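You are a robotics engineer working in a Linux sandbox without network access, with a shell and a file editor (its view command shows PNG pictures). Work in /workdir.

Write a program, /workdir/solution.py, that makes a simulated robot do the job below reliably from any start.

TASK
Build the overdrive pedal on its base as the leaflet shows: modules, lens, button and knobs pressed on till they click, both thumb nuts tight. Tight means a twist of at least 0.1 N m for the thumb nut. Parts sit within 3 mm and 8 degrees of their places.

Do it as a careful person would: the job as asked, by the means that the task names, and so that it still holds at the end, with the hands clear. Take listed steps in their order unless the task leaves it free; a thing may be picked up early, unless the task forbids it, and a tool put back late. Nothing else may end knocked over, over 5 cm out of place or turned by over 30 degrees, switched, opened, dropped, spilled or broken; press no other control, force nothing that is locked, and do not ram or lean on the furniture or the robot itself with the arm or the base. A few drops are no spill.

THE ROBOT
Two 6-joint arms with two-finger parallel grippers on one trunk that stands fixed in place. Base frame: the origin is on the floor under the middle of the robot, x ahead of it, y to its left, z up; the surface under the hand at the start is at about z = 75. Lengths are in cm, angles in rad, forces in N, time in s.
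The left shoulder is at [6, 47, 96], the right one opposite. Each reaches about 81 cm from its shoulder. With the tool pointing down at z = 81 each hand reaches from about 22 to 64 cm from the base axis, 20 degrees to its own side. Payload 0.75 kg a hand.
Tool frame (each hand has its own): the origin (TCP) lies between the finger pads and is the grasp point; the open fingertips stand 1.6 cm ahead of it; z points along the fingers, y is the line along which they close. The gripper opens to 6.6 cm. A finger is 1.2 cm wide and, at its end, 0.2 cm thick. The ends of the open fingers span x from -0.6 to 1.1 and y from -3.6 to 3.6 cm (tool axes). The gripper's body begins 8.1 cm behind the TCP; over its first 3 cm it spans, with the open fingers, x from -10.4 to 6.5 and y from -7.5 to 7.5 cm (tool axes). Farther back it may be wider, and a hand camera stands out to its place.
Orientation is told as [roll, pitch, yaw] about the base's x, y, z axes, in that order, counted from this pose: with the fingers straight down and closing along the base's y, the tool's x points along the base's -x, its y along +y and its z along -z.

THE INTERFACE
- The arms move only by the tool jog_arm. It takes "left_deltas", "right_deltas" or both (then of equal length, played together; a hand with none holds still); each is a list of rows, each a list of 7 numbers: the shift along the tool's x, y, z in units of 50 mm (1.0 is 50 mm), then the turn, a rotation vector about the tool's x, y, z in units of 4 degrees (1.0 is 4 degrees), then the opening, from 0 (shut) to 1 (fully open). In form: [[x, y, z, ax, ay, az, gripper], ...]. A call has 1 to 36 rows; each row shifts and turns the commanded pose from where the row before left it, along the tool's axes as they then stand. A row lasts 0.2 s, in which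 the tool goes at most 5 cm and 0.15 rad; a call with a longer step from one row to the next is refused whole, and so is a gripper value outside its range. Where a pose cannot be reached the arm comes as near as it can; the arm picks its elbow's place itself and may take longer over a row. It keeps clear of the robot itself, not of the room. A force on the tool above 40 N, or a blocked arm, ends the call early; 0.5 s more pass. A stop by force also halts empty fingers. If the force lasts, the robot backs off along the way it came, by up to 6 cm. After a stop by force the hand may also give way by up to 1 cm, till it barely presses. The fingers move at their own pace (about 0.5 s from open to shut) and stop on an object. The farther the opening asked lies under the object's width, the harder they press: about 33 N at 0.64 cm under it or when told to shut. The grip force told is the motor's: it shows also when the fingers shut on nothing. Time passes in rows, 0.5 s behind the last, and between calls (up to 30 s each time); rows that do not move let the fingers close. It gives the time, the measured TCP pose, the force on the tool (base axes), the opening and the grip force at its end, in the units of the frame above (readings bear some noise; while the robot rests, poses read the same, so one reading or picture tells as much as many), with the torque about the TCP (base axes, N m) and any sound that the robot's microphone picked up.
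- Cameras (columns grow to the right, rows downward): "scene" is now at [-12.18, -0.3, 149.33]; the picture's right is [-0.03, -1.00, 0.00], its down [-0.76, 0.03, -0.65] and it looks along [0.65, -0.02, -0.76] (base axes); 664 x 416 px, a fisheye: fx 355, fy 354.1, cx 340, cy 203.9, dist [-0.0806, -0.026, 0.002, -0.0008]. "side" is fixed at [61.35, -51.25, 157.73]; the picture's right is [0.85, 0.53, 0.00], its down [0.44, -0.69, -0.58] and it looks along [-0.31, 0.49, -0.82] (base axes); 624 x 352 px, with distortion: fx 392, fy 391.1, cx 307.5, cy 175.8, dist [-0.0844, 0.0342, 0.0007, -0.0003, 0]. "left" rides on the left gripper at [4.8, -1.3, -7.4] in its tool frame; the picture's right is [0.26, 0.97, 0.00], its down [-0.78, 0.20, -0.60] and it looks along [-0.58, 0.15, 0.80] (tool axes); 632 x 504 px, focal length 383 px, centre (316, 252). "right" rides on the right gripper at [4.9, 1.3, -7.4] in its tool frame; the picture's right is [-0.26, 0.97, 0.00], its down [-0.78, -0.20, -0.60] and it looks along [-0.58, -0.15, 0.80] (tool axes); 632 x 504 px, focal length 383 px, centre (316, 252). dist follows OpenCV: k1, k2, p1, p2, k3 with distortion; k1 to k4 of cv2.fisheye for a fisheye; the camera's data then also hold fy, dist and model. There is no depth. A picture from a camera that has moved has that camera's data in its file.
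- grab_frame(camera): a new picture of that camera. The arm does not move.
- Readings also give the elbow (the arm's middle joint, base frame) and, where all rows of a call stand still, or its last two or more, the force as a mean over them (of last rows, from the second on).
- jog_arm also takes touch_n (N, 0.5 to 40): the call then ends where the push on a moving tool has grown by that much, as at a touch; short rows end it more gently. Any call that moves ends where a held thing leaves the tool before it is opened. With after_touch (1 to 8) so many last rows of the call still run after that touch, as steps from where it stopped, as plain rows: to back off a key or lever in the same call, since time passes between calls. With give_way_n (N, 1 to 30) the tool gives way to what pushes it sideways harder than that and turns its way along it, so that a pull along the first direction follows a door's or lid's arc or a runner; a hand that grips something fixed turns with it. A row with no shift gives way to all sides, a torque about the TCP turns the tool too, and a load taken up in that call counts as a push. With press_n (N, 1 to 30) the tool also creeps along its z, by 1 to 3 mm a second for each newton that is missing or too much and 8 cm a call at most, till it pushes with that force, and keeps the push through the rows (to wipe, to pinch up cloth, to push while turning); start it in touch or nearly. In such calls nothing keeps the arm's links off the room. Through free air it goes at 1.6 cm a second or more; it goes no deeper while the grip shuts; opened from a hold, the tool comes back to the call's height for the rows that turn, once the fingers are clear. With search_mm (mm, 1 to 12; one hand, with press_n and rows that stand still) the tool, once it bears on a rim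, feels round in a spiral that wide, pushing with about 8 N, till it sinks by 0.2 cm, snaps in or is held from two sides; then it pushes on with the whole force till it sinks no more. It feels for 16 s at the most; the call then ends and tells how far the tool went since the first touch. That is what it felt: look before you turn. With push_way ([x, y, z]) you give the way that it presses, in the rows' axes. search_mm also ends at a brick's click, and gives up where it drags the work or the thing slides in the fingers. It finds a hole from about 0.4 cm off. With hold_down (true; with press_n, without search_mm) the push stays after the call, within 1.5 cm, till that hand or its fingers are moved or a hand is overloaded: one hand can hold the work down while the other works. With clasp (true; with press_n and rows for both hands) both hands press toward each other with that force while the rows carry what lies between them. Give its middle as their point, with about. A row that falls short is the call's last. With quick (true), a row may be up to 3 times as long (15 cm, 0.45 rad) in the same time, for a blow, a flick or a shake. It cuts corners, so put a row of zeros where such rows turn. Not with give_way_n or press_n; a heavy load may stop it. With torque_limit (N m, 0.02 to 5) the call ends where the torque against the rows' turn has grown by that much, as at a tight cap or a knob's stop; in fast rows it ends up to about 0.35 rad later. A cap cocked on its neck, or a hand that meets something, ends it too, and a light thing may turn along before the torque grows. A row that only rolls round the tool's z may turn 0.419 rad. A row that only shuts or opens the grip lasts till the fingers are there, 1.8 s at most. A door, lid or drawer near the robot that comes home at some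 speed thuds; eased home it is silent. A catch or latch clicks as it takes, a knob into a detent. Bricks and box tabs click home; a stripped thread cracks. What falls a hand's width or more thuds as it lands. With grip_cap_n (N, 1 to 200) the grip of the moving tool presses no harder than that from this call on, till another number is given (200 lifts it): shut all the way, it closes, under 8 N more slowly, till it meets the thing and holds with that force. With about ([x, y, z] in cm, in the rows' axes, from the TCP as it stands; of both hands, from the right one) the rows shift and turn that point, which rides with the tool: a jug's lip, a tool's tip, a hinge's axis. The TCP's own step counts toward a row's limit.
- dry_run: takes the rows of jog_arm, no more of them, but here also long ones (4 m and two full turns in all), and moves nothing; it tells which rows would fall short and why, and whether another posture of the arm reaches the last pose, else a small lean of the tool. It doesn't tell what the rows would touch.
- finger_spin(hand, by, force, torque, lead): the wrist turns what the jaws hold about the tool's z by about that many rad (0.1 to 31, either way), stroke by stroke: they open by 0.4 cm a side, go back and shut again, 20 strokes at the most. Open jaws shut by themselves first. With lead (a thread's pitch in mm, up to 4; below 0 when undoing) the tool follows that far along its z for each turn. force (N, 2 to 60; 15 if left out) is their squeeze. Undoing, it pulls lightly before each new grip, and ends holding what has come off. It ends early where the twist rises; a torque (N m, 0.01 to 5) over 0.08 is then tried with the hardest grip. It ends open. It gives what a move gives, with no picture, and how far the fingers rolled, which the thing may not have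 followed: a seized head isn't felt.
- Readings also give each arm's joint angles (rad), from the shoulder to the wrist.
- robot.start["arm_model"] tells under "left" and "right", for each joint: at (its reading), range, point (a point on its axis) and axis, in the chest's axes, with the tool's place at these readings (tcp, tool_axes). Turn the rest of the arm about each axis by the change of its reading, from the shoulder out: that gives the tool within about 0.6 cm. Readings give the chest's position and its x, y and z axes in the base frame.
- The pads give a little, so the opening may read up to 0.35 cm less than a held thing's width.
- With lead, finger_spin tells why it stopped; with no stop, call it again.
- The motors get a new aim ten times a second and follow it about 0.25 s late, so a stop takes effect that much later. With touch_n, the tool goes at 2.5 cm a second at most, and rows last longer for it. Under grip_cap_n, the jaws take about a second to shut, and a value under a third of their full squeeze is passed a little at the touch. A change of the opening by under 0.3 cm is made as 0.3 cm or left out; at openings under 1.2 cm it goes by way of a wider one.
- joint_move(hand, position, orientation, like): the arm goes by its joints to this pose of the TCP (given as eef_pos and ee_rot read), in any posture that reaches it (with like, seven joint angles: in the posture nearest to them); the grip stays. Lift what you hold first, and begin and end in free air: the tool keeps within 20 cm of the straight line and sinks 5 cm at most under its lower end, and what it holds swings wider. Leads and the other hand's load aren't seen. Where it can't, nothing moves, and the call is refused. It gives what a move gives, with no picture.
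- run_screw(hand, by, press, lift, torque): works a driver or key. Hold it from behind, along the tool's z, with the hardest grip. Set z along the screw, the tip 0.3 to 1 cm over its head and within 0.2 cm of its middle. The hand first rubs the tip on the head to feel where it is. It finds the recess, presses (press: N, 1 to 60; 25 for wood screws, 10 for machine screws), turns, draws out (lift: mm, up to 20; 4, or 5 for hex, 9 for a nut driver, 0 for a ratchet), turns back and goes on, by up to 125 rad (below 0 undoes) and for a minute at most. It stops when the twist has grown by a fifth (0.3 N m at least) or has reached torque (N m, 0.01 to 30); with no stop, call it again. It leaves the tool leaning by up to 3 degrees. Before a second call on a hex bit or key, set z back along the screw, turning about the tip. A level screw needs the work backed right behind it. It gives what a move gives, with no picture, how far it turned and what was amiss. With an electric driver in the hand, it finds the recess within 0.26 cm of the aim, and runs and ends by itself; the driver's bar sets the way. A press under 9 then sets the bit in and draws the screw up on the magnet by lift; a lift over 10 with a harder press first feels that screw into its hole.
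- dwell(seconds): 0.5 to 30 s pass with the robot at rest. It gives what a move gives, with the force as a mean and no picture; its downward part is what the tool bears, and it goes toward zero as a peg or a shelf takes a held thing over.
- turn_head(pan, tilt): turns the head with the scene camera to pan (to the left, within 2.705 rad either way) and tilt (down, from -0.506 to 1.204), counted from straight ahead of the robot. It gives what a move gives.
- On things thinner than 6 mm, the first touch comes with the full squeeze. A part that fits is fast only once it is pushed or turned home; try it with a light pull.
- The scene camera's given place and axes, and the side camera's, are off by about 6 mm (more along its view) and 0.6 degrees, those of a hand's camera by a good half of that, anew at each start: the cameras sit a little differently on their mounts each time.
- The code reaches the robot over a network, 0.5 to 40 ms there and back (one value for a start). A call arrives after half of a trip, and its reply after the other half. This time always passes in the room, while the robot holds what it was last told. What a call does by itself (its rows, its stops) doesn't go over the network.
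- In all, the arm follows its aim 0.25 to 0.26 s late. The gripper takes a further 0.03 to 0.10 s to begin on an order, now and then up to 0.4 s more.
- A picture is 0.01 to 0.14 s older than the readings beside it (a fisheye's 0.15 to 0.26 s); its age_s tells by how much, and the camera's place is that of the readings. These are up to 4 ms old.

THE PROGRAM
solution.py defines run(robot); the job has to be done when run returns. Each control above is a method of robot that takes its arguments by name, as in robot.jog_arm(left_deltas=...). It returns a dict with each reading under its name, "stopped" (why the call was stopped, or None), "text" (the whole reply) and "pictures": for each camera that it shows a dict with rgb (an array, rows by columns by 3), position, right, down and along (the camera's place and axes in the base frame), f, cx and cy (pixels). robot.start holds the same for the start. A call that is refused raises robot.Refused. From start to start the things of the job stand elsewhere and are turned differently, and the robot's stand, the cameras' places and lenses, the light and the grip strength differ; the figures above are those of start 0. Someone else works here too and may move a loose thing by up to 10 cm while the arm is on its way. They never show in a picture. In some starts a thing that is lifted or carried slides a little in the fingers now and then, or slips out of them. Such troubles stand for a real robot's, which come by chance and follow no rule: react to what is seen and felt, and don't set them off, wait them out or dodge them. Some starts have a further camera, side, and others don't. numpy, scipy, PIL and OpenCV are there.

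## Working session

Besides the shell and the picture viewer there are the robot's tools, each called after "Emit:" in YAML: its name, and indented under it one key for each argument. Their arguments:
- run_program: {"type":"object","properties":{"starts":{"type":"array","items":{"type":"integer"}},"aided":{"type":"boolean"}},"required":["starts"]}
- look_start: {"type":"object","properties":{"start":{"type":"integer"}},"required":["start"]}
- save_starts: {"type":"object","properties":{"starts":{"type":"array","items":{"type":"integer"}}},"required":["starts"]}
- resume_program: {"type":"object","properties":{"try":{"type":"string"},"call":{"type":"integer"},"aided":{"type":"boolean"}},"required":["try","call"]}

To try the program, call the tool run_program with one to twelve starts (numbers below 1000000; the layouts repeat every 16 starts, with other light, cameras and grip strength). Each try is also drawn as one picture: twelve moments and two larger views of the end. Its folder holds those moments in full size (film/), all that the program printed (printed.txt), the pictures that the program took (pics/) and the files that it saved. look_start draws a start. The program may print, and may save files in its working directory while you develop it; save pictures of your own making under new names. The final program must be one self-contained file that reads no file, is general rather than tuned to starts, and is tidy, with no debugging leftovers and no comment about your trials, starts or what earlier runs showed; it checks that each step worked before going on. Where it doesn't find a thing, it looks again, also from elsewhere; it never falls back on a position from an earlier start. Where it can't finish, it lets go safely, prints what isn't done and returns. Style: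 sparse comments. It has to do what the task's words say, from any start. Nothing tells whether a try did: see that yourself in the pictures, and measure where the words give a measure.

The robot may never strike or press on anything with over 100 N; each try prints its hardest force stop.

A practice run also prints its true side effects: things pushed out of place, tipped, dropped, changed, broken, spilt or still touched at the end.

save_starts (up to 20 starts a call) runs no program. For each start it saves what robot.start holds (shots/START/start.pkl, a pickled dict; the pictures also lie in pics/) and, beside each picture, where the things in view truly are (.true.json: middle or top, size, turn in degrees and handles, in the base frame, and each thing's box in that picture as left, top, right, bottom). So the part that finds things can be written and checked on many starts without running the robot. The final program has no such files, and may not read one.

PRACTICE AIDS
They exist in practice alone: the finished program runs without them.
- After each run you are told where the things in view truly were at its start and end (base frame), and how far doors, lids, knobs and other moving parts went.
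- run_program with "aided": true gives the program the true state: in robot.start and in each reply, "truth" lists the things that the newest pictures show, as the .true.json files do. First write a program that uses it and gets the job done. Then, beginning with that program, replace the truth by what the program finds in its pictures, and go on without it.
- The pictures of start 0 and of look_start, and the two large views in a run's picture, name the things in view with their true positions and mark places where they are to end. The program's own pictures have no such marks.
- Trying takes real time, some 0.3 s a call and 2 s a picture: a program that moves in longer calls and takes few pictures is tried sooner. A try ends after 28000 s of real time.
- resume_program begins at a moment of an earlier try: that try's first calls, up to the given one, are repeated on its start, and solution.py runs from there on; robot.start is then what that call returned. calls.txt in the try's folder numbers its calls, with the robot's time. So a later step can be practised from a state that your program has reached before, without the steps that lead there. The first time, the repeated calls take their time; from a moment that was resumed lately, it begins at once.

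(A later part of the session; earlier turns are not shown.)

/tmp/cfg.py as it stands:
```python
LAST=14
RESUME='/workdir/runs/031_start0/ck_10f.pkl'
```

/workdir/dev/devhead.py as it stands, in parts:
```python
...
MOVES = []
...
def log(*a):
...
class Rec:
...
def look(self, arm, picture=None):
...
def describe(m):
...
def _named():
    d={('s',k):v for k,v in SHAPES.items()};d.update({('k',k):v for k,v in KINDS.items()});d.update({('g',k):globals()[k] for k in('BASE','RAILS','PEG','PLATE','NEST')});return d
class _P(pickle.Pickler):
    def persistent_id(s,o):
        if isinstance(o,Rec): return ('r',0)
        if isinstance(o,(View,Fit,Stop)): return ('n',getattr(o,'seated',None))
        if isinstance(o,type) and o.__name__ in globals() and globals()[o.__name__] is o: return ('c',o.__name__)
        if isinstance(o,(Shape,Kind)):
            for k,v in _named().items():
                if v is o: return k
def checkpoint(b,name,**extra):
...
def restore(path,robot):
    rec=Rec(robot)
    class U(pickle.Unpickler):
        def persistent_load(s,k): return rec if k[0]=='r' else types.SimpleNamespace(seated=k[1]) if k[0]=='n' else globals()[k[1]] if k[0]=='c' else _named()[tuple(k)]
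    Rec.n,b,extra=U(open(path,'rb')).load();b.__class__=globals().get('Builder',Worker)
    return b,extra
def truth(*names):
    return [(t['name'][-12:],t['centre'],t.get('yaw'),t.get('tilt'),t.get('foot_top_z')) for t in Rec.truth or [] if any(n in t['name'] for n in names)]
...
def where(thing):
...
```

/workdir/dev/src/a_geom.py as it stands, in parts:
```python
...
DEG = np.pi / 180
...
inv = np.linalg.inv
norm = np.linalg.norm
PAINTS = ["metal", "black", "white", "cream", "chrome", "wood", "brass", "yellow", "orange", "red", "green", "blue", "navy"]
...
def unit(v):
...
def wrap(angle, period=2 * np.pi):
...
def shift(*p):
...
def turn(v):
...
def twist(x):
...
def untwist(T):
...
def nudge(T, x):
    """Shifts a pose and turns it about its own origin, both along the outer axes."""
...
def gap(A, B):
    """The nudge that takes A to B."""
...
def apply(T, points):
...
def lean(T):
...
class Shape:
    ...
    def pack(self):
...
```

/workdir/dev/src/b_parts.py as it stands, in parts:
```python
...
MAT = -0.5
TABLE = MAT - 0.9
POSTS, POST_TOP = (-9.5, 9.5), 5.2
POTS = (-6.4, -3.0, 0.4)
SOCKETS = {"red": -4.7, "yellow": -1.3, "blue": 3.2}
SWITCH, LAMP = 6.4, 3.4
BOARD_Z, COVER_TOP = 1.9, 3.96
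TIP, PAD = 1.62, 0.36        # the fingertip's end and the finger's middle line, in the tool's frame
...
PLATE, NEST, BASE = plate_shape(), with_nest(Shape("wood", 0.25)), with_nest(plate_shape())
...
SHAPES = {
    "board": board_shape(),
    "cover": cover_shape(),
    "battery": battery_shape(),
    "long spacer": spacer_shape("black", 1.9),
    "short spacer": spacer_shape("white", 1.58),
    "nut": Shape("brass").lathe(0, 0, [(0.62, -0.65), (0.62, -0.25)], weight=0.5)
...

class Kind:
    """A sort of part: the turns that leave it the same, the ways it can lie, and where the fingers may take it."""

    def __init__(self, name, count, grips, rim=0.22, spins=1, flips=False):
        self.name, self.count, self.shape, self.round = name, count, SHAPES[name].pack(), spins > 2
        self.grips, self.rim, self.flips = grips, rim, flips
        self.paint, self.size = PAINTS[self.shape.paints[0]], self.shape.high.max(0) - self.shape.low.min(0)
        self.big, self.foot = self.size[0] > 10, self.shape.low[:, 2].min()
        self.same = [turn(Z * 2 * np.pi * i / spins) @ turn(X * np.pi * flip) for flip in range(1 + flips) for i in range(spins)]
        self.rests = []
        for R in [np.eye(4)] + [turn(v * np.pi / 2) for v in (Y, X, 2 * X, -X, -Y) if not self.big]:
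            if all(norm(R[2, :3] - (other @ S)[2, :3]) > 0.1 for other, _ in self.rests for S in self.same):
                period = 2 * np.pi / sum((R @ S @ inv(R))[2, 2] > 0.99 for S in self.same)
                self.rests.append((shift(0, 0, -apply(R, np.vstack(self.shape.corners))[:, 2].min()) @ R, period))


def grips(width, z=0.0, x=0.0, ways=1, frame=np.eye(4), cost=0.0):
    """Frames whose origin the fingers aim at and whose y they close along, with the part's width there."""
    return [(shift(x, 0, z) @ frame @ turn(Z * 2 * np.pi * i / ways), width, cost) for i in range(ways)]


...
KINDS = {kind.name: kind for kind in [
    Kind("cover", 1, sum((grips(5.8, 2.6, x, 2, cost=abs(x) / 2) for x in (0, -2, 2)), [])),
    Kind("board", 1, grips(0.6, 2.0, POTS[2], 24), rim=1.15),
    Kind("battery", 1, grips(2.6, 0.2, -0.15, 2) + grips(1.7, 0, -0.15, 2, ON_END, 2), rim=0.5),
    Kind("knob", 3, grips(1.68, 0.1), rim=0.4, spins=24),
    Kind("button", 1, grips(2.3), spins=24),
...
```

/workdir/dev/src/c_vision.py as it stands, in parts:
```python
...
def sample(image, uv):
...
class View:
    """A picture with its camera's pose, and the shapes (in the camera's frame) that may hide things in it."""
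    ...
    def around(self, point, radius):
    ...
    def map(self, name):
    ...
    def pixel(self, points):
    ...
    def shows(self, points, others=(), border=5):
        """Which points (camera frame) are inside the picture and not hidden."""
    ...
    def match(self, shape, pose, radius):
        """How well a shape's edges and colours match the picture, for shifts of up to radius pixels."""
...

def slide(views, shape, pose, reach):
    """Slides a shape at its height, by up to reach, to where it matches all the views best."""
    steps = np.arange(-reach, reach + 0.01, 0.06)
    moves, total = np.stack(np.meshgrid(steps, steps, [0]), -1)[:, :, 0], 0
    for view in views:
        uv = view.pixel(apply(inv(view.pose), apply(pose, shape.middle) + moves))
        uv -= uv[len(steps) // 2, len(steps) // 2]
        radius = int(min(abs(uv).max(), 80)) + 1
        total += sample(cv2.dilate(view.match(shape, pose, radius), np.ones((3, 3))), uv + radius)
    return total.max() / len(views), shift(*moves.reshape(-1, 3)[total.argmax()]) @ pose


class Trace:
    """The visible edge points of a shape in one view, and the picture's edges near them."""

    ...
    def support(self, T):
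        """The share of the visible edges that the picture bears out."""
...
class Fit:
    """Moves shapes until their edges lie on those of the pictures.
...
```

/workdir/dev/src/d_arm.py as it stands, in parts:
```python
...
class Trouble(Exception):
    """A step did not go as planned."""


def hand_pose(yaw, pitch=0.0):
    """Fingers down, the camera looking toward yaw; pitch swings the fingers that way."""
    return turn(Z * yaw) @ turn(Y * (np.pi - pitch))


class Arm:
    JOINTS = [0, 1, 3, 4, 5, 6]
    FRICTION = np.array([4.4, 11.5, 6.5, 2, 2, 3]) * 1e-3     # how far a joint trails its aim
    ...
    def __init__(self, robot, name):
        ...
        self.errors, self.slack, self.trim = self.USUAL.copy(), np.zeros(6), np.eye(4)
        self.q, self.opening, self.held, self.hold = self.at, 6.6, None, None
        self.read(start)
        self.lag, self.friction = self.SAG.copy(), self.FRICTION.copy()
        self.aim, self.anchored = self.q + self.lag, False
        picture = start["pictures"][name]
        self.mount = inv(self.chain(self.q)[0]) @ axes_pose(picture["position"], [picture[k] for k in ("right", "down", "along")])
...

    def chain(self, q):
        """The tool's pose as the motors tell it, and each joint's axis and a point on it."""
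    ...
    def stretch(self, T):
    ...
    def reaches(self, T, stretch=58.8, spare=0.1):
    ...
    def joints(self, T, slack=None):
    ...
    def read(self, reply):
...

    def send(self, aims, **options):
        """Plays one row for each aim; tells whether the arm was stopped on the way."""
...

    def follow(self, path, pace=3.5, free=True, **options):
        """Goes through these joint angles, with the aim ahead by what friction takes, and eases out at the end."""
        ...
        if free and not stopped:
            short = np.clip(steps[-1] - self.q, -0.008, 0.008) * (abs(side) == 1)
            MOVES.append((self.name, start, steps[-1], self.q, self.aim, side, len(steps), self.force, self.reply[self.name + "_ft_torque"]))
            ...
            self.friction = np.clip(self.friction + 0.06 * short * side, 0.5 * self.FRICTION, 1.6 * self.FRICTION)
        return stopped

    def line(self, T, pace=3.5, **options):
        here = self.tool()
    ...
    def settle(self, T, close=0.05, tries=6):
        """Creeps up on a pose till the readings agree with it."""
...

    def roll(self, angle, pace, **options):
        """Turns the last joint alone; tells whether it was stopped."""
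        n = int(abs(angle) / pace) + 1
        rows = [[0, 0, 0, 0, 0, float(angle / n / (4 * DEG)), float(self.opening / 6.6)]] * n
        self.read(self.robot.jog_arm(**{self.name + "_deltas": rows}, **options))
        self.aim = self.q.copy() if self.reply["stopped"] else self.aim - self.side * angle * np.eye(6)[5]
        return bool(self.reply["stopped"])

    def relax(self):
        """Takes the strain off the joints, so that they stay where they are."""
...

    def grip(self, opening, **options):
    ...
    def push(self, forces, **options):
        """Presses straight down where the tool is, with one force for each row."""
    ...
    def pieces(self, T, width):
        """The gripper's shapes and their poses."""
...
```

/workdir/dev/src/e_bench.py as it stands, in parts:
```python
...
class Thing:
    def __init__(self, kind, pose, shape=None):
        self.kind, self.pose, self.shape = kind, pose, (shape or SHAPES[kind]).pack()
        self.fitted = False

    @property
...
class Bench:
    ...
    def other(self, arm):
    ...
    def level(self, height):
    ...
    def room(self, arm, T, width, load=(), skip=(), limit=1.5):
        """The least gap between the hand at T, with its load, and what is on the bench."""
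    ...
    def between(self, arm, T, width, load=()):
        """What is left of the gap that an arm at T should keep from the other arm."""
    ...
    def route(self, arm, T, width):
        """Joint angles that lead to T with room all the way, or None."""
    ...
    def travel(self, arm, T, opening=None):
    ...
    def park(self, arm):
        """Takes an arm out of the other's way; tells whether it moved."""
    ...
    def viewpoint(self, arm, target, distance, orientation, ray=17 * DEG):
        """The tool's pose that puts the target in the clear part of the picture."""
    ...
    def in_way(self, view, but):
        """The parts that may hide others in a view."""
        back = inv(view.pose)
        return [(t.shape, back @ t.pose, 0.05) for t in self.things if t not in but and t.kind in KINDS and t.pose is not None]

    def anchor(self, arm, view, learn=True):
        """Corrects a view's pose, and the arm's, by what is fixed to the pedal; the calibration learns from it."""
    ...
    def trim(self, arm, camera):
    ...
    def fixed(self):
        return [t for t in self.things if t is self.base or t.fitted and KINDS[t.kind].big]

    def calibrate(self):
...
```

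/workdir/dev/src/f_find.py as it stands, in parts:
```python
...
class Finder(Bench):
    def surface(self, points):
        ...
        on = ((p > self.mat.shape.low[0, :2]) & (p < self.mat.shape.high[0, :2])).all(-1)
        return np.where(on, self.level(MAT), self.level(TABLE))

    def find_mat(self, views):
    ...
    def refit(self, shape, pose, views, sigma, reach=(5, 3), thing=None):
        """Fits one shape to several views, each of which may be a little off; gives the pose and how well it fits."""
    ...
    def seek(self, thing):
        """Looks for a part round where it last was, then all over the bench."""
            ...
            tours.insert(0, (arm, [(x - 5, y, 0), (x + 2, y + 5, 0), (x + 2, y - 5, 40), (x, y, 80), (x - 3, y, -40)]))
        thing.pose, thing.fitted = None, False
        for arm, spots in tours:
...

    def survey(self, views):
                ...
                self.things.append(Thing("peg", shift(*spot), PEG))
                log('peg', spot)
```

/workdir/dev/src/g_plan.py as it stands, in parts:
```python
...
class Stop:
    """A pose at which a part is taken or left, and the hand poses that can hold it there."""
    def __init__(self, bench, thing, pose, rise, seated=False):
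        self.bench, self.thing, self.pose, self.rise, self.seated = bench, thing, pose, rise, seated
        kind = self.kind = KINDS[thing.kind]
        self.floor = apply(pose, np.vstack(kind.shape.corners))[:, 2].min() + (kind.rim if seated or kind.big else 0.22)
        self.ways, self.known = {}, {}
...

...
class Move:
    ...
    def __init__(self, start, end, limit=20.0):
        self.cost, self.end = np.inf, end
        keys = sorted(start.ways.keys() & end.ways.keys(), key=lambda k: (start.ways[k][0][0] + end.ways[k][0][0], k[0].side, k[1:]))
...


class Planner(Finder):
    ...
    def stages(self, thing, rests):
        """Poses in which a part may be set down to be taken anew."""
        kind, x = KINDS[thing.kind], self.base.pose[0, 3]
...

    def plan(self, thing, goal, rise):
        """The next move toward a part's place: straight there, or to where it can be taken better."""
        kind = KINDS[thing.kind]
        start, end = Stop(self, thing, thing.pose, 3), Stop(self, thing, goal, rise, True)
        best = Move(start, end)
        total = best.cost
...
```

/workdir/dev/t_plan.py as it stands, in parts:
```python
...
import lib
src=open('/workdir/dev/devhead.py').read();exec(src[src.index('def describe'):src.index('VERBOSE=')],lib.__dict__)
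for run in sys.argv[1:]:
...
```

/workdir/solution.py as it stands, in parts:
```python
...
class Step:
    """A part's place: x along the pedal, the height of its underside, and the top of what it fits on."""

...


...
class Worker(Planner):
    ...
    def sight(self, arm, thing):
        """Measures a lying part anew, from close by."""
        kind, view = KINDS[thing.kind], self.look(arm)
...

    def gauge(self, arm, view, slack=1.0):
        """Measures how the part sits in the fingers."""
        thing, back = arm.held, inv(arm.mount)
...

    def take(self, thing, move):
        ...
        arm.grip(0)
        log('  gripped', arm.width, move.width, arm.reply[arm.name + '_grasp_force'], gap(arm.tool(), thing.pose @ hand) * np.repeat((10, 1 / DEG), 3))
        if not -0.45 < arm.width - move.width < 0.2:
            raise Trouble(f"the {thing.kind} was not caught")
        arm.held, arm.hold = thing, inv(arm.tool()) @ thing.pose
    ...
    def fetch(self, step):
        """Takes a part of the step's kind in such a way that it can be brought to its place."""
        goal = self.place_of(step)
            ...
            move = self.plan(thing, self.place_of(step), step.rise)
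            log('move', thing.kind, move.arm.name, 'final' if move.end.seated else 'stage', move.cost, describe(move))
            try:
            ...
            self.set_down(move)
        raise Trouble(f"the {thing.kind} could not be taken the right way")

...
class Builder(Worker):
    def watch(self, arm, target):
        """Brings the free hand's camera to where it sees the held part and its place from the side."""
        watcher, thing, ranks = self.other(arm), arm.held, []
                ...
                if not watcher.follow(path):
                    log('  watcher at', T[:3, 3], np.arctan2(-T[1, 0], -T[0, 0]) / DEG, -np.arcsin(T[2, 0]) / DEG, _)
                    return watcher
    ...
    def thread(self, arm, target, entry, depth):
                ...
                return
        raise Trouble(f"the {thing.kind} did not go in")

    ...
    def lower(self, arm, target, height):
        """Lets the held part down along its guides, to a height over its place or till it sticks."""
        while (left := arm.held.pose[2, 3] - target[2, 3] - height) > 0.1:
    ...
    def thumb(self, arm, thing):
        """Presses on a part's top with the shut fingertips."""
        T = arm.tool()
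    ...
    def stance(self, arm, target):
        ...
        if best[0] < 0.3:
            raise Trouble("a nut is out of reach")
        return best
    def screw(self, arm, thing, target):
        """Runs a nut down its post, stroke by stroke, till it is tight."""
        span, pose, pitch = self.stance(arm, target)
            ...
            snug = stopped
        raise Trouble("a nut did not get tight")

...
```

View /tmp/a.png

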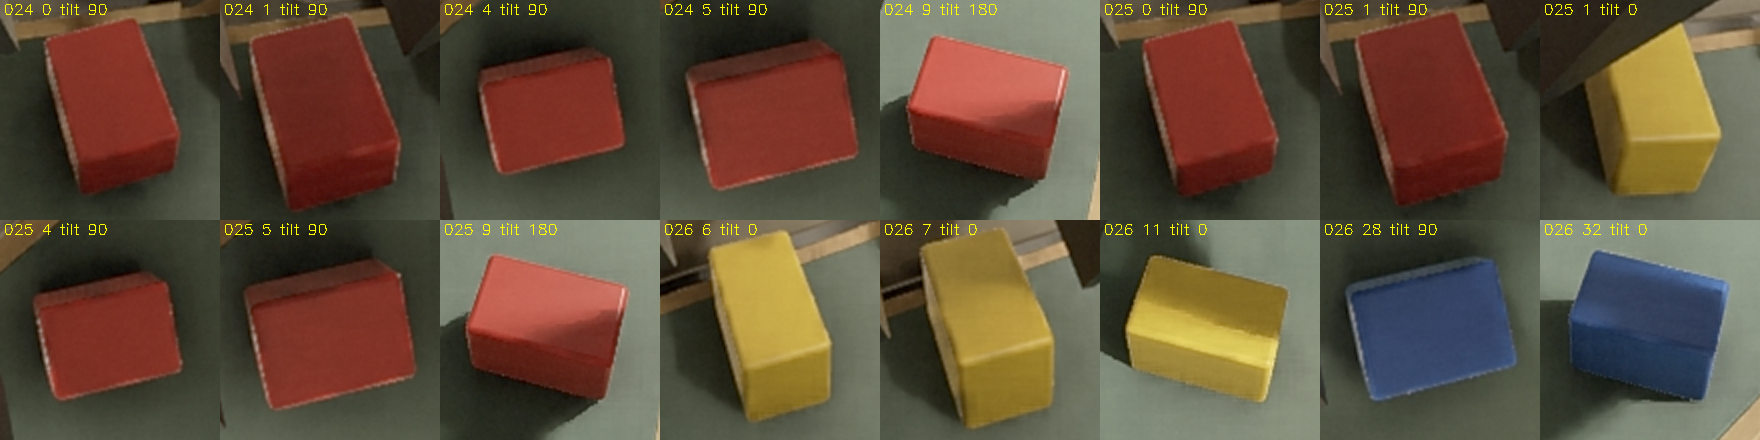

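```bash
cd /workdir; cp -r dev/src /workdir/dev/src_ctx5; python - <<'E'
# ---- parts
p='dev/src/b_parts.py';s=open(p).read()
a=s.index('class Kind:');b=s.index('def grips(')
s=s[:a]+'''class Kind:
    """A sort of part: the turns that leave it the same, the ways it can lie, and where the fingers may take it."""

    def __init__(self, name, count, grips, rim=0.22, spins=1, flips=False):
        self.name, self.count, self.shape, self.round = name, count, SHAPES[name].pack(), spins > 2
        self.grips, self.rim, self.flips = grips, rim, flips
        self.paint, self.size = PAINTS[self.shape.paints[0]], self.shape.high.max(0) - self.shape.low.min(0)
        self.big, self.foot = self.size[0] > 10, self.shape.low[:, 2].min()
        self.same = [turn(Z * 2 * np.pi * i / spins) @ turn(X * np.pi * flip) for flip in range(1 + flips) for i in range(spins)]
        self.rests, corners = [], np.vstack(self.shape.corners)
        for R in [np.eye(4)] + [turn(v * np.pi / 2) for v in (Y, X, 2 * X, -X, -Y) if not self.big]:
            R = max((turn(np.cross(Z, R[:3, 2]) * a * DEG) @ R for a in range(-12, 13, 2)), key=lambda R: apply(R, corners)[:, 2].min())
            if all(norm(R[2, :3] - (other @ S)[2, :3]) > 0.1 for other, _ in self.rests for S in self.same):
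                period = 2 * np.pi / sum((R @ S @ inv(R))[2, 2] > 0.99 for S in self.same)
                self.rests.append((shift(0, 0, -apply(R, corners)[:, 2].min()) @ R, period))
        self.oriented = Kind(name, count, grips, rim, spins) if flips else self


'''+s[b:]
open(p,'w').write(s)

# ---- vision
p='dev/src/c_vision.py';s=open(p).read()
a=s.index('def slide(');b=s.index('class Trace')
s=s[:a]+'''def slide(views, shape, pose, reach, plane=(X, Y), reluctance=0.0):
    """Slides a shape in a plane, by up to reach, to where it matches all the views best."""
    steps = np.arange(-int(reach / 0.06), int(reach / 0.06) + 1) * 0.06
    moves = np.stack(np.meshgrid(steps, steps), -1) @ np.array(plane)
    total = -reluctance * norm(moves, axis=-1)
    for view in views:
        uv = view.pixel(apply(inv(view.pose), apply(pose, shape.middle) + moves))
        uv -= uv[len(steps) // 2, len(steps) // 2]
        radius = int(min(abs(uv).max(), 80)) + 1
        total += sample(cv2.dilate(view.match(shape, pose, radius), np.ones((3, 3))), uv + radius) / len(views)
    return total.max(), shift(*moves.reshape(-1, 3)[total.argmax()]) @ pose


'''+s[b:]
open(p,'w').write(s)

# ---- arm
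p='dev/src/d_arm.py';s=open(p).read()
s=s.replace('''    """A step did not go as planned."""
''','''    """A step did not go as planned."""


class Lost(Trouble):
    """A part is not where it was thought to be."""

    def __init__(self, thing):
        super().__init__(f"the {thing.kind} went missing")
        self.thing = thing
''')
s=s.replace('''        self.q, self.opening, self.held, self.hold = self.at, 6.6, None, None
''','''        self.q, self.opening, self.held, self.hold, self.clasp = self.at, 6.6, None, None, 0
''')
s=s.replace('''        self.lag, self.friction = self.SAG.copy(), self.FRICTION.copy()
        self.aim, self.anchored = self.q + self.lag, False
''','''        self.lag, self.friction, self.gain = self.SAG, self.FRICTION, 0.7
        self.aim, self.anchored, self.clicked = self.q + self.lag, False, False
''')
a=s.index('    def send(');b=s.index('    def follow(')
s=s[:a]+'''    def play(self, rows, aim, **options):
        """Plays rows that lead to this aim; tells whether the arm was stopped on the way."""
        rows = [[*map(float, row / np.repeat((5, 4 * DEG), 3)), float(np.clip(self.opening / 6.6, 0, 1))] for row in rows]
        self.read(self.robot.jog_arm(**{self.name + "_deltas": rows}, **options))
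        text, self.aim = self.reply["text"], aim
        self.clicked |= "snap" in text or "click" in text
        stopped = bool(self.reply["stopped"]) or "out of reach" in text or abs(aim - self.q).max() > 0.25
        if stopped:
            self.aim, self.lag, self.gain = self.q, self.SAG, 0.7
        if self.held and self.width < self.clasp - 0.35:
            thing, self.held = self.held, None
            raise Lost(thing)
        return stopped

    def send(self, aims, **options):
        knots, aims = [self.aim] + list(aims), []
        for a, b in zip(knots, knots[1:]):
            step = gap(self.chain(a)[0], self.chain(b)[0])
            aims += list(np.linspace(a, b, int(max(norm(step[:3]) / 4.5, norm(step[3:]) / 0.135)) + 2)[1:])
        poses = [self.chain(q)[0] for q in [self.aim] + aims]
        rows = [untwist(inv(A) @ B) for A, B in zip(poses, poses[1:])]
        return any(self.play(rows[i:i + 36], aims[i:i + 36][-1], **options) for i in range(0, len(rows), 36))

'''+s[b:]
a=s.index('            short = np.clip(steps[-1]');b=s.index('        return stopped\n\n    def line')
s=s[:a]+'''            short = np.clip(steps[-1] - self.q, -0.04 * self.gain, 0.04 * self.gain) * (abs(side) == 1)
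            MOVES.append((self.name, start, steps[-1], self.q, self.aim, side, len(steps), self.force, self.reply[self.name + "_ft_torque"]))
            self.lag = np.clip(self.lag + self.gain * short, self.SAG - 0.03, self.SAG + 0.03)
            if self.gain == 0.2:
                self.friction = np.clip(self.friction + 0.06 * short * side, 0.5 * self.FRICTION, 1.6 * self.FRICTION)
            self.gain = max(self.gain / (1 + 0.6 * self.gain), 0.2)
'''+s[b:]
a=s.index('    def roll(');b=s.index('    def relax(')
s=s[:a]+'''    def roll(self, angle, pace, **options):
        """Turns the last joint alone."""
        n, last = int(abs(angle) / pace) + 1, np.eye(6)[5]
        return self.play([last * angle / n] * n, self.aim - self.side * angle * last, **options)

'''+s[b:]
open(p,'w').write(s)

# ---- bench
p='dev/src/e_bench.py';s=open(p).read()
s=s.replace('''        self.fitted = False
''','''        self.sort, self.step = KINDS.get(kind), None
''')
s=s.replace('''        return [t for t in self.things if t is self.base or t.fitted and KINDS[t.kind].big]''','''        """What is fitted to the pedal and serves as a landmark."""
        return [t for t in self.things if t is self.base or t.step and (t.sort.big or t.step.z >= COVER_TOP)]''')
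s=s.replace('t.kind in KINDS and t.pose is not None]','t.sort and t.pose is not None]')
open(p,'w').write(s)

p='dev/src/f_find.py';s=open(p).read()
s=s.replace('''        return np.where(on, self.level(MAT), self.level(TABLE))
''','''        height, p = np.where(on, MAT, TABLE), abs(apply(inv(self.base.pose), points))
        for thing in self.fixed():
            if thing is self.base or thing.sort.big:
                x, y, z = thing.shape.high[0]
                top = z + thing.pose[2, 3] - self.level(0)
                height = np.where((p[..., 0] < x) & (p[..., 1] < y), np.maximum(height, top), height)
        return self.level(height)

    def on_pedal(self, pose):
        return (abs(inv(self.base.pose) @ pose)[:2, 3] < (12, 4)).all()
''')
s=s.replace('thing.pose, thing.fitted = None, False','thing.pose, thing.step, thing.sort = None, None, KINDS[thing.kind]')
s=s.replace('''                log('peg', spot)''','''                log('peg', spot)
        for thing in parts:
            if thing.pose is None:
                self.seek(thing)''')
open(p,'w').write(s)

p='dev/src/g_plan.py';s=open(p).read()
s=s.replace('KINDS[thing.kind]','thing.sort')
s=s.replace('(kind.rim if seated or kind.big else 0.22)','(kind.rim if kind.big or bench.on_pedal(pose) else 0.22)')
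s=s.replace('self.cost, self.end = np.inf, end','self.cost, self.seated, self.rise = np.inf, end.seated, start.rise')
s=s.replace('''        start, end = Stop(self, thing, thing.pose, 3), Stop(self, thing, goal, rise, True)
''','''        start = Stop(self, thing, thing.pose, max(rise, 2) if norm(thing.pose[:2, 3] - goal[:2, 3]) < 1 else 2.5)
        end = Stop(self, thing, goal, rise, True)
''')
open(p,'w').write(s)
E
cat > dev/src/h_work.py <<'E'


# ---------------------------------------------------------------- taking parts and setting them down

class Step:
    """A part's place: x along the pedal, the height of its underside, and the top of what it fits on."""

    def __init__(self, kind, x, z, top, carrier="base", over=None, halt=0.0):
        self.kind, self.x, self.z, self.carrier, self.halt = kind, x, z, carrier, halt
        self.entry, self.rise = top - z, (over or top) - z + 1.2
        self.clicks = carrier != "base"


STEPS = [*(Step("long spacer", x, 0, POST_TOP) for x in POSTS),
         Step("battery", 0, 0, 0.54),
         Step("board", 0, BOARD_Z, POST_TOP),
         *(Step(paint + " module", x, BOARD_Z + 0.16, BOARD_Z + 0.46, "board", halt=0.1) for paint, x in SOCKETS.items()),
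         *(Step("short spacer", x, BOARD_Z + 0.16, POST_TOP) for x in POSTS),
         Step("cover", 0, 0, 1.6, over=BOARD_Z + 3.78),
         *(Step("nut", x, COVER_TOP, POST_TOP, halt=0.5) for x in POSTS),
         Step("button", SWITCH, BOARD_Z + 3.0, BOARD_Z + 3.78, "board", halt=0.1),
         Step("lens", LAMP, COVER_TOP, 4.57, "cover", halt=0.1),
         *(Step("knob", x, COVER_TOP + 0.1, BOARD_Z + 3.37, "board", halt=0.1) for x in POTS)]


class Worker(Planner):
    def place_of(self, step):
        return self.base.pose @ shift(step.x, 0, step.z - KINDS[step.kind].foot)

    def sight(self, arm, thing):
        """Measures a lying part anew, from close by."""
        kind, view = thing.sort, self.look(arm)
        self.anchor(arm, view, False)
        cut = view.around(thing.centre, kind.shape.radius + 1)
        cut.doubt = 0.06
        _, pose = slide([cut], kind.shape, thing.pose, 0.5)
        upright = kind.round and abs(pose[2, 2]) > 0.9
        pose, score = self.refit(kind.shape, pose, [cut], [0.3, 0.3, 0.03, 0.005, 0.005, 1e-4 if upright else 0.1], thing=thing)
        log('  sight', thing.kind, score, gap(thing.pose, pose) * np.repeat((10, 1 / DEG), 3), view.doubt)
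        if score < 0.5:
            raise Lost(thing)
        thing.pose = pose

    def regauge(self, arm, views):
        """Searches widely for a part that has slid in the fingers."""
        thing, tool = arm.held, arm.tool()
        pad, guesses = apply(tool, np.array([PAD, 0, TIP - 0.4])), []
        cuts = [view.around(thing.centre, thing.shape.radius + 2) for view in views]
        for angle in np.arange(-5, 6) * min(0.1, 0.4 / thing.shape.radius):
            pose = shift(*pad) @ turn(tool[:3, 1] * angle) @ shift(*-pad) @ thing.pose
            score, pose = slide(cuts, thing.shape, pose, 0.9, tool[:3, [0, 2]].T, 0.1)
            guesses.append((score - 0.1 * abs(angle), pose))
        score, pose = max(guesses, key=lambda guess: guess[0])
        log('  REGAUGE', thing.kind, score, gap(arm.hold, inv(tool) @ pose) * np.repeat((10, 1 / DEG), 3), where(thing))
        if score > 0.35:
            thing.pose, arm.hold = pose, inv(tool) @ pose

    def gauge(self, arm, view, slack=1.0):
        """Measures how the part sits in the fingers."""
        thing, back = arm.held, inv(arm.mount)
        cut = view.around(thing.centre, thing.shape.radius + 2)
        for again in (False, True):
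            sigma = np.array([0.12, 0.03, 0.08, 0.008, 0.02, 0.008]) * (2 if again else slack)
            fit = Fit([(cut, thing.shape)], lambda x: [back @ nudge(arm.hold, x)], sigma, (8, 4, 3))
            log('  gauge', thing.kind, fit.support[0], fit.seen[0], fit.x * np.repeat((10, 1 / DEG), 3), 'width', arm.width)
            if fit.support[0] > (0.45 if again else 0.55):
                arm.hold = nudge(arm.hold, fit.x)
                thing.pose = arm.tool() @ arm.hold
                return
            if fit.seen[0] > 12 and not again:
                self.regauge(arm, [view])

    def take(self, thing, move):
        arm, hand = move.arm, inv(move.hold)
        thing.pose = move.source
        self.park(self.other(arm))
        self.travel(arm, shift(0, 0, max(move.rise, 3)) @ thing.pose @ hand, move.opening)
        for height in (1.4, 0):
            self.sight(arm, thing)
            arm.line(shift(0, 0, height) @ thing.pose @ hand, 1.0)
        arm.settle(thing.pose @ hand)
        log('  at grip', gap(arm.tool(), thing.pose @ hand) * np.repeat((10, 1 / DEG), 3))
        arm.grip(0)
        log('  gripped', arm.width, move.width, arm.reply[arm.name + '_grasp_force'], gap(arm.tool(), thing.pose @ hand) * np.repeat((10, 1 / DEG), 3))
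        if not -0.35 < arm.width - move.width < 0.2:
            self.let_go(arm, move.opening, move.rise)
            raise Trouble(f"the {thing.kind} was not caught")
        arm.held, arm.hold, arm.clasp = thing, inv(arm.tool()) @ thing.pose, arm.width
        arm.hold[1, 3] = move.hold[1, 3]
        move.source = thing.pose
        arm.line(shift(0, 0, move.rise - 0.5) @ arm.tool(), 0.7)
        self.gauge(arm, self.look(arm))

    def let_go(self, arm, opening, rise):
        arm.held = None
        arm.grip(opening)
        arm.line(shift(0, 0, rise) @ arm.tool(), 1.0)

    def set_down(self, arm, pose, opening):
        self.travel(arm, shift(0, 0, 1.5) @ pose @ inv(arm.hold))
        view = self.look(arm)
        self.anchor(arm, view, False)
        self.gauge(arm, view, 0.5)
        T = shift(0, 0, -0.05) @ pose @ inv(arm.hold)
        arm.line(T, 0.4)
        arm.settle(T, 0.08, 2)
        log('  set down', gap(arm.tool(), T) * np.repeat((10, 1 / DEG), 3))
        arm.held.pose = shift(*arm.held.pose[:2, 3] - pose[:2, 3], 0) @ pose
        thing, pose = arm.held, arm.held.pose
        self.let_go(arm, opening, 3)

    def fetch(self, step):
        """Takes a part of the step's kind in such a way that it can be brought to its place."""
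        goal = self.place_of(step)
        thing = min((t for t in self.things if t.kind == step.kind and not t.step), key=lambda t: norm(t.centre - goal[:3, 3]))
        for _ in range(7):
            move = self.move = self.plan(thing, self.place_of(step), step.rise)
            log('move', thing.kind, move.arm.name, 'final' if move.seated else 'stage', move.cost, describe(move), where(thing))
            self.take(thing, move)
            if move.seated:
                return move
            self.set_down(move.arm, move.target, move.release)
        raise Trouble(f"the {thing.kind} could not be taken the right way")
E
cat > dev/src/i_build.py <<'E'


# ---------------------------------------------------------------- putting parts in their places

# where to try next, in cm from the measured place, when a part does not go in
TRIALS = [np.zeros(3)] * 3 + [r * np.array([np.cos(a), np.sin(a), 0])
                              for r, n, first in ((0.08, 4, 0), (0.15, 6, 0.5)) for a in first + np.arange(n) * 2 * np.pi / n]
PITCHES_NUT = np.array([0, 15, 20, 25, 30, 35, 40]) * DEG


class Builder(Worker):
    def watch(self, arm, target):
        """Brings the free hand's camera to where it sees the held part and its place from the side."""
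        watcher, thing, ranks = self.other(arm), arm.held, []
        pose = shift(0, 0, self.step.entry) @ target
        centre, hand = apply(pose, thing.shape.middle) - Z, pose @ inv(arm.hold)
        ray = unit(centre - (hand @ arm.mount)[:3, 3])
        pedal = np.vstack([apply(t.pose, t.shape.points[::7]) for t in self.fixed()])
        for yaw, pitch, distance in itertools.product(np.arange(-40, 141, 15) * DEG, (20 * DEG, 35 * DEG), (17, 21, 26)):
            T = self.viewpoint(watcher, centre, distance, hand_pose(-watcher.side * yaw, pitch), 25 * DEG)
            if watcher.reaches(T, 57.5):
                eye = T @ watcher.mount
                screens = [(shape, inv(eye) @ P, 0.2) for shape, P in watcher.pieces(T, 6.6)[1:] + arm.pieces(hand, arm.width)]
                view = View(np.zeros((504, 632, 3)), 383, np.array([316, 252]), eye, screens, None)
                part = view.shows(apply(inv(eye) @ pose, thing.shape.points[::5]), self.in_way(view, [thing])).mean()
                across = norm(np.cross(ray, unit(centre - eye[:3, 3])))
                ranks.append((part * view.shows(apply(inv(eye), pedal)).mean() * across / distance, T))
        for rank, T in sorted(ranks, key=lambda rank: -rank[0]):
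            here, gaps = arm.q, []
            for arm.q in (arm.joints(target @ inv(arm.hold)), here):
                gaps.append(self.between(watcher, T, 6.6))
            if min(gaps) >= 0.5 and self.room(watcher, T, 6.6) >= 1.5 and (path := self.route(watcher, T, 6.6)):
                watcher.opening, watcher.trim, watcher.anchored = 6.6, np.eye(4), False
                if not watcher.follow(path):
                    log('  watcher at', T[:3, 3], np.arctan2(-T[1, 0], -T[0, 0]) / DEG, -np.arcsin(T[2, 0]) / DEG, rank * 100)
                    return watcher
        return None

    def locate(self, arm, loose=1.0):
        """Measures where the held part is on what is to carry it, from both hands' pictures."""
        thing, fixed = arm.held, self.fixed()
        arms = [arm, self.watcher] if self.watcher else [arm]
        views = [self.look(a) for a in arms]
        bodies = [(NEST, self.base.pose, "nest"), (PLATE, self.base.pose, "base")] + [
            (t.shape, t.pose, t.kind if t.sort.big else t.step.carrier) for t in fixed if t.step]
        free = sorted({owner for _, _, owner in bodies} - {self.step.carrier})
        play, pedal = np.array([0.04, 0.04, 0.02, 0.01, 0.002, 0.003]), inv(self.base.pose)

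        def cameras(x):
            return [self.base.pose @ inv(twist(doubt @ y)) @ pedal @ view.pose
                    for view, doubt, y in zip(views, doubts, x[6:].reshape(-1, 6))]

        def place(x):
            eyes = cameras(x)
            moves = {owner: self.base.pose @ twist(y * play) @ pedal for owner, y in zip(free, x.reshape(-1, 6)[1 + len(arms):])}
            poses = [eyes[0] @ inv(arm.mount) @ nudge(arm.hold, x[:6] * slack)]
            poses += [moves.get(owner, np.eye(4)) @ pose for _, pose, owner in bodies]
            return [back @ pose for back in map(inv, eyes) for pose in poses]

        terms = [(view, shape) for view in views for shape in [thing.shape] + [body[0] for body in bodies]]
        for again in (False, True):
            doubts = [np.linalg.cholesky(self.calibration.doubt(a)) for a in arms]
            slack = np.array([0.05, 0.015, 0.04, 0.003, 0.01, 0.003]) * (4 if again else loose)
            fit = Fit(terms, place, np.ones(6 * (1 + len(arms) + len(free))), (10, 6, 4, 3) if loose > 1 else (8, 4, 3),
                      hiding=lambda view: self.in_way(view, fixed + [thing]), faith=0.4)
            before = thing.pose
            arm.hold = nudge(arm.hold, fit.x[:6] * slack)
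            for a, view, eye in zip(arms, views, cameras(fit.x)):
                self.trim(a, eye)
                view.pose = eye
            log('  locate', np.round(fit.support[::len(bodies) + 1], 2), np.round(fit.seen[::len(bodies) + 1]), np.average(fit.support, weights=fit.seen), np.round(np.reshape(fit.seen, (len(arms), -1))[:, 1:].sum(1)),
                'moved', gap(before, thing.pose)[:3] * 10, 'hold', fit.x[:6] * slack * np.repeat((10, 1 / DEG), 3))
            if again or fit.support[0] > 0.55 or fit.seen[0] < 12:
                return
            self.regauge(arm, views)

    def pecks(self, arm, target, entry):
        """Tries to lower the held part over its pins; yields whenever it has got past their tips."""
        thing, depth = arm.held, 0.35
        spots = np.array([(x, 0, 0) for x in POSTS]) * thing.sort.big
        for trial in TRIALS:
            above = shift(*trial + Z * (entry + 0.35)) @ target
            if (low := (apply(above, spots) - apply(thing.pose, spots))[:, 2].max()) > 0.2:
                arm.line(shift(0, 0, low) @ arm.tool(), 0.3, free=False)
            arm.settle(above @ inv(arm.hold), 0.08, 2)
            self.locate(arm)
            log('   above', gap(above, thing.pose) * np.repeat((10, 1 / DEG), 3), where(thing), arm.lag * 1e3, arm.friction * 1e3)
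            arm.follow([arm.joints(shift(0, 0, -drop) @ above @ inv(arm.hold)) for drop in (0.2, 0.35 + depth)], 0.1, free=False)
            self.locate(arm)
            log('   PECK', trial[:2] * 10, gap(shift(0, 0, entry) @ target, thing.pose) * np.repeat((10, 1 / DEG), 3), where(thing), arm.force)
            if (apply(thing.pose, spots) - apply(target, spots))[:, 2].max() < entry - depth / 2:
                yield

    def tucks(self, arm, target, entry):
        """Tries to set a box into its frame: one corner goes in first and is drawn to the walls, then the box is levelled."""
        thing = arm.held
        size, centre = thing.sort.size[:2], target[:3, 3] + Z * thing.sort.foot
        sides = target[:3, :2] * size / 2

        def pose(signs, outward, height, tilt):
            ways = unit(sides.T) * np.array(signs)[:, None]
            corner = centre + sides @ signs
            tipped = turn(np.cross(Z, (tilt / size) @ ways))
            return shift(*corner + outward * ways.sum(0) + Z * height) @ tipped @ shift(*-corner) @ target @ inv(arm.hold)

        corners = [signs for signs in itertools.product((1, -1), repeat=2) if arm.reaches(pose(signs, 0, entry, 0.3), 59.5)]
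        corners.sort(key=lambda signs: arm.stretch(pose(signs, 0, entry, 0.3)))
        for signs in (corners[:1] * 2 + corners) * 2:
            if (low := target[2, 3] + entry + 0.4 - thing.pose[2, 3]) > 0:
                arm.line(shift(0, 0, low) @ arm.tool(), 0.3, free=False)
            arm.line(pose(signs, -0.15, entry + 0.4, 0.3), 0.5)
            self.locate(arm)
            log('   above', gap(pose(signs, -0.15, entry + 0.4, 0.3), arm.tool()) * np.repeat((10, 1 / DEG), 3), where(thing), signs)
            way = [(-0.15, entry + 0.2, 0.3), (-0.15, entry - 0.2, 0.3), (0.22, entry - 0.2, 0.3),
                   *((0.22, entry - 0.3, tilt) for tilt in (0.25, 0.2, 0.15, 0.1, 0.05, 0)), (0.1, entry - 0.4, 0)]
            arm.follow([arm.joints(pose(signs, *point)) for point in way], 0.15, free=False)
            self.locate(arm)
            log('   TUCK', gap(shift(0, 0, entry) @ target, thing.pose) * np.repeat((10, 1 / DEG), 3), where(thing), arm.force)
            if thing.pose[2, 3] - target[2, 3] < entry - 0.05 and lean(inv(target) @ thing.pose) < 0.12 / size.max() + 0.03:
                yield

    def lower(self, arm, target, height):
        """Lets the held part down along its guides, to a height over its place or till it sticks."""
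        stuck = 0
        while (left := arm.held.pose[2, 3] - target[2, 3] - height) > 0.12 and stuck < 2:
            step = min(left, 0.8)
            arm.line(shift(0, 0, height + left - step - 0.1 * stuck) @ target @ inv(arm.hold), 0.25, free=False)
            log('   lower', gap(target, arm.held.pose) * np.repeat((10, 1 / DEG), 3), arm.force)
            stuck += arm.held.pose[2, 3] - target[2, 3] - height > left - step / 3

    def press(self, arm, most):
        """Pushes down harder and harder, till something clicks."""
        force, gain, before = 0, 1.2, arm.tool()
        for goal in (most / 3, most * 2 / 3, most * 0.87, most):
            if not arm.clicked and before[2, 3] - arm.tool()[2, 3] < 0.7:
                forces = np.linspace(force, goal / gain, 4)
                force = forces[-1]
                stopped = arm.push([*forces[1:], force])
                log('   push', force, gap(before, arm.tool()) * np.repeat((10, 1 / DEG), 3), arm.force, stopped, arm.clicked)
                if stopped:
                    break
                gain = np.clip((gain + arm.force[2] / force) / 2, 0.8, 1.6) if goal > 13 else gain
        arm.relax()

    def thumb(self, arm, thing):
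        """Presses on a part's top with the shut fingertips."""
        T = arm.tool()
        tip = np.array([PAD - np.clip(T[2, 0] * 4, -0.4, 0.4), 0, TIP])
        T = shift(*thing.centre + Z * thing.sort.size[2] / 2 - apply(T, tip)) @ T
        arm.grip(0)
        arm.settle(shift(0, 0, 0.4) @ T, 0.1, 3)
        arm.line(shift(0, 0, -0.1) @ T, 0.15, free=False)
        self.press(arm, 35)
        arm.line(shift(0, 0, 2) @ T, 0.7)

    def stance(self, arm, target):
        """How far the hand can turn each way round a nut, its pose as a function of that turn, and its pitch."""
        out, best = np.arctan2(*(target[:3, 3] - arm.shoulder)[1::-1]), (0, None, 0)
        for pitch in PITCHES_NUT:
            def pose(angle, height=0.0, pitch=pitch):
                return (shift(*target[:3, 3] + Z * (height + 0.45 * np.sin(pitch))) @ hand_pose(out - angle, pitch)
                        @ shift(-PAD * (0.3 if pitch == 0 else 1), 0, 0.3 - TIP))

            span = 0
            while span < 2.5 and all(arm.reaches(pose(a, 0.5), 58.5 if pitch else 59.2) for a in (span + 0.1, -span - 0.1)):
                span += 0.1
            best = max(best, (span, pose, pitch), key=lambda stance: stance[0])
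            if span > 1.15:
                break
        if best[0] < 0.3:
            raise Trouble("a nut is out of reach")
        return best

    def screw(self, arm, thing, target):
        """Runs a nut down its post, stroke by stroke, till it is tight."""
        span, pose, pitch = self.stance(arm, target)
        log('   stance', span, pitch / DEG)

        def swing(first, last, height, pace, **options):
            if pitch:
                return arm.follow([arm.joints(pose(a, height)) for a in np.linspace(first, last, 12)[1:]], 4 * pace, False, **options)
            return arm.roll(last - first, pace, **options)

        def stroke(reach, pace, torque):
            nonlocal angle, turned
            height = max(0.5 - 0.013 * turned, 0)
            swing(angle, -reach, height, 0.4)
            arm.settle(pose(-reach, height), 0.15, 3)
            start = arm.tool()
            arm.grip(0)
            caught = -0.3 < arm.width - 1.67 < 0.15
            if caught and not pitch and turned < 12:
                arm.push([4, 7])
            stopped = caught and swing(-reach, reach, height - 0.2, pace, torque_limit=torque)
            angle = reach if caught and not stopped else wrap(-gap(start, arm.tool())[5] - reach)
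            turned += angle + reach
            log('   stroke', turned, stopped, gap(pose(-reach, height), start)[:3] * 10, gap(pose(angle, height), arm.tool())[:3] * 10, arm.force, arm.torque, (arm.aim - arm.q)[5] * 1e3, arm.width, where(thing))
            arm.grip(2.6)
            if not caught:
                raise Lost(thing)
            return stopped

        self.park(self.other(arm))
        self.travel(arm, pose(0, 2), 2.6)
        self.anchor(arm, self.look(arm), False)
        arm.line(pose(0, 0.5), 0.5)
        angle = turned = 0
        while turned < 11 * 2 * np.pi:
            if stroke(span, 0.25, 0.09):
                stroke(0.25, 0.04, 0.2)
                if stroke(0.3, 0.04, 0.11):
                    arm.line(shift(0, 0, 2.5) @ arm.tool(), 1.0)
                    return
        raise Trouble("a nut did not get tight")

    def insert(self, arm, target):
        """Brings the held part down onto its seat, and presses it if it is to click."""
        step, thing = self.step, arm.held
        self.locate(arm, 3)
        for height in (step.rise - 0.7, step.entry + 1.0) if step.kind == "cover" else (step.entry + 0.5,):
            log('   near', gap(target, thing.pose) * np.repeat((10, 1 / DEG), 3), where(thing))
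            arm.line(shift(0, 0, height) @ target @ inv(arm.hold), 0.3)
            self.locate(arm)
        for _ in (self.pecks if thing.sort.round or thing.sort.big else self.tucks)(arm, target, step.entry):
            self.lower(arm, target, step.halt)
            self.locate(arm)
            log('   down', gap(target, thing.pose) * np.repeat((10, 1 / DEG), 3), where(thing), arm.force)
            if step.clicks and thing.pose[2, 3] - target[2, 3] < step.halt + 0.3:
                self.press(arm, 28)
                if arm.clicked:
                    return
                self.locate(arm, 3)
                log('   pressed', gap(target, thing.pose) * np.repeat((10, 1 / DEG), 3), where(thing), arm.force)
            if thing.pose[2, 3] - target[2, 3] < min(step.halt + 0.25, step.entry - 0.07):
                return
        raise Trouble(f"the {thing.kind} did not go in")

    def mount(self, step, move):
        arm, target = move.arm, move.target
        thing, self.step, arm.clicked = arm.held, step, False
        self.travel(arm, shift(0, 0, step.rise) @ target @ inv(arm.hold))
        self.watcher = self.watch(arm, target)
        self.insert(arm, target)
        height = thing.pose[2, 3] - target[2, 3]
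        self.let_go(arm, move.release, min(step.rise + 0.5, 3))
        thing.pose = target
        if step.clicks and not arm.clicked and (height > 0.07 or not thing.sort.flips):
            self.thumb(arm, thing)
        if step.clicks and not arm.clicked:
            if "module" in thing.kind:
                thing.sort, thing.pose = thing.sort.oriented, target @ turn(X * np.pi)
            raise Trouble(f"the {thing.kind} did not click")
        if thing.kind == "nut":
            self.screw(arm, thing, target)
        thing.step = step
        self.look(arm)
        log('   DONE', thing.kind, where(thing))

    def recover(self, trouble):
        """Gets the hands free and clear, and finds what has gone missing."""
        for arm in self.arms:
            if arm.held:
                move = self.move
                if self.on_pedal(arm.held.pose) and (low := move.target[2, 3] + self.step.rise - arm.held.pose[2, 3]) > 0:
                    arm.line(shift(0, 0, low) @ arm.tool(), 0.5, free=False)
                self.set_down(arm, *((move.target, move.release) if self.on_pedal(move.source) else (move.source, move.opening)))
            elif self.room(arm, arm.tool(), arm.width) < 1:
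                self.let_go(arm, max(arm.opening, arm.width), 3)
        if isinstance(trouble, Lost):
            self.seek(trouble.thing)

    def carry_out(self, step):
        self.step, trouble = step, None
        for _ in range(10):
            try:
                if trouble:
                    self.recover(trouble)
                for thing in self.things:
                    if thing.pose is None:
                        self.seek(thing)
                return self.mount(step, self.fetch(step))
            except Trouble as new:
                log('TROUBLE', new)
                trouble = new
        raise trouble
E
python - <<'E'
p='/workdir/dev/src/h_work.py';s=open(p).read()
s=s.replace('''        arm.held.pose = shift(*arm.held.pose[:2, 3] - pose[:2, 3], 0) @ pose
        thing, pose = arm.held, arm.held.pose
''','''        arm.held.pose = shift(*arm.held.pose[:2, 3] - pose[:2, 3], 0) @ pose
''')
open(p,'w').write(s)
p='/workdir/dev/devhead.py';s=open(p).read()
s=s.replace("'final' if move.end.seated","'final' if move.seated")
s=s.replace("""    return b,extra
""","""    for t in b.things:
        if 'sort' not in t.__dict__:
            t.sort=KINDS.get(t.kind);t.step=None
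            if t.fitted: t.step=min((s for s in STEPS if s.kind==t.kind),key=lambda s:norm(b.place_of(s)[:3,3]-t.pose[:3,3]));t.pose=b.place_of(t.step)
    for a in b.arms:
        if 'gain' not in a.__dict__: a.gain=0.5;a.clicked=False;a.clasp=a.width
    return b,extra
""")
s=s.replace("d.update({('k',k):v for k,v in KINDS.items()});","d.update({('k',k):v for k,v in KINDS.items()});d.update({('o',k):v.oriented for k,v in KINDS.items()});d.update({('p',i):v for i,v in enumerate(STEPS)});")
s=s.replace("isinstance(o,(Shape,Kind))","isinstance(o,(Shape,Kind,Step))")
open(p,'w').write(s)
E
cat > dev/x1.py <<'E'
@guarded
def run(robot):
    if 'RESUME' in globals():
        b, e = restore(RESUME, robot); first = e.get('done', 0)
    else:
        b = Builder(Rec(robot)); b.survey(b.calibrate()); first = 0; checkpoint(b, '0')
    for i in range(first, LAST):
        b.carry_out(STEPS[i])
        checkpoint(b, str(i + 1), done=i + 1)
E
dev/go.sh 17 032 13
```

```text
[1047 c916 p21] CHECKPOINT 13 call 916
runs/032_start0
2057 solution.py
```

Emit:
resume_program:
  try: "032_start0"
  call: 916
  aided: true

```text
start 0: the program ran to its end; ended at 1894 s after 249 calls; force stops 0; side effects: none; picture: runs/033_start0/film.png
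truly, at the start (base frame, cm): block battery middle [35.0, -25.1, 76.7], turned -85.0 degrees; long spacer middle [34.1, 17.0, 76.8], turned 104.0 degrees; long spacer middle [40.4, 36.5, 76.8], turned 125.0 degrees; pedal circuit board middle [52.0, 5.0, 78.8], turned -90.0 degrees; short spacer middle [37.0, 15.4, 76.7], turned -59.0 degrees; short spacer middle [46.1, 34.3, 76.7], turned -54.0 degrees; pedal cover middle [51.8, 30.5, 78.2], turned -90.0 degrees; tone module middle [53.4, -18.2, 76.5], turned 93.0 degrees; tone module middle [53.8, -21.0, 76.6], turned -96.0 degrees; tone module middle [44.3, -25.2, 76.5], turned 1.0 degrees; thumb nut middle [44.2, -15.0, 76.5], turned -47.0 degrees; thumb nut middle [53.7, -14.7, 76.5], turned 18.0 degrees; lamp lens middle [42.5, -19.2, 76.4], turned -23.0 degrees; foot button middle [44.3, -31.6, 76.5], turned 173.0 degrees; pedal knob middle [49.5, -10.4, 76.8], turned 159.0 degrees; pedal knob middle [48.5, -15.8, 76.8], turned 88.0 degrees
truly, at the end (base frame, cm): pedal circuit board middle [42.8, 5.1, 80.2], turned -90.0 degrees; pedal cover middle [42.8, 5.2, 78.7], turned -90.0 degrees; thumb nut middle [42.8, 14.6, 81.0], turned -94.0 degrees; thumb nut middle [42.8, -4.4, 81.0], turned 8.0 degrees; lamp lens middle [42.8, 1.8, 80.9], turned 19.0 degrees; foot button middle [42.8, -1.3, 81.9], turned -161.0 degrees; pedal knob middle [42.8, 11.5, 81.4], turned 161.0 degrees; pedal knob middle [42.8, 8.1, 81.4], turned 107.0 degrees; pedal knob middle [42.8, 4.7, 81.4], turned 166.0 degrees; pedal base middle [42.8, 5.1, 78.7], turned -90.0 degrees; pedal kit board middle [44.3, 5.1, 75.9], turned -90.0 degrees; pedal leaflet middle [66.3, 6.1, 89.3], turned -86.0 degrees; pencil sharpener shavings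 tray middle [71.8, 36.0, 77.4], slid to 0.0 (shut 0.0, open 8.5); pencil sharpener middle [74.0, 36.0, 80.7], turned -90.0 degrees; label printer print key middle [66.3, 44.5, 83.6], slid to -0.0 (shut 0.0, open 0.3); adding machine one key middle [60.6, -22.3, 78.7], slid to -0.0 (shut 0.0, open 0.3)
truly, parts that move: adding machine total key slides from 0 (shut) to 3 (open) mm: -0 at the start, -0 to -0 on the way, -0 at the end; adding machine plus key slides from 0 (shut) to 3 (open) mm: -0 at the start, -0 to -0 on the way, -0 at the end; adding machine zero key slides from 0 (shut) to 3 (open) mm: -0 at the start, -0 to -0 on the way, -0 at the end; adding machine three key slides from 0 (shut) to 3 (open) mm: -0 at the start, -0 to -0 on the way, -0 at the end; adding machine one key slides from 0 (shut) to 3 (open) mm: -0 at the start, -0 to -0 on the way, -0 at the end; adding machine four key slides from 0 (shut) to 3 (open) mm: -0 at the start, -0 to -0 on the way, -0 at the end; adding machine two key slides from 0 (shut) to 3 (open) mm: -0 at the start, -0 to -0 on the way, -0 at the end; adding machine five key slides from 0 (shut) to 3 (open) mm: -0 at the start, -0 to -0 on the way, -0 at the end
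567 s
```

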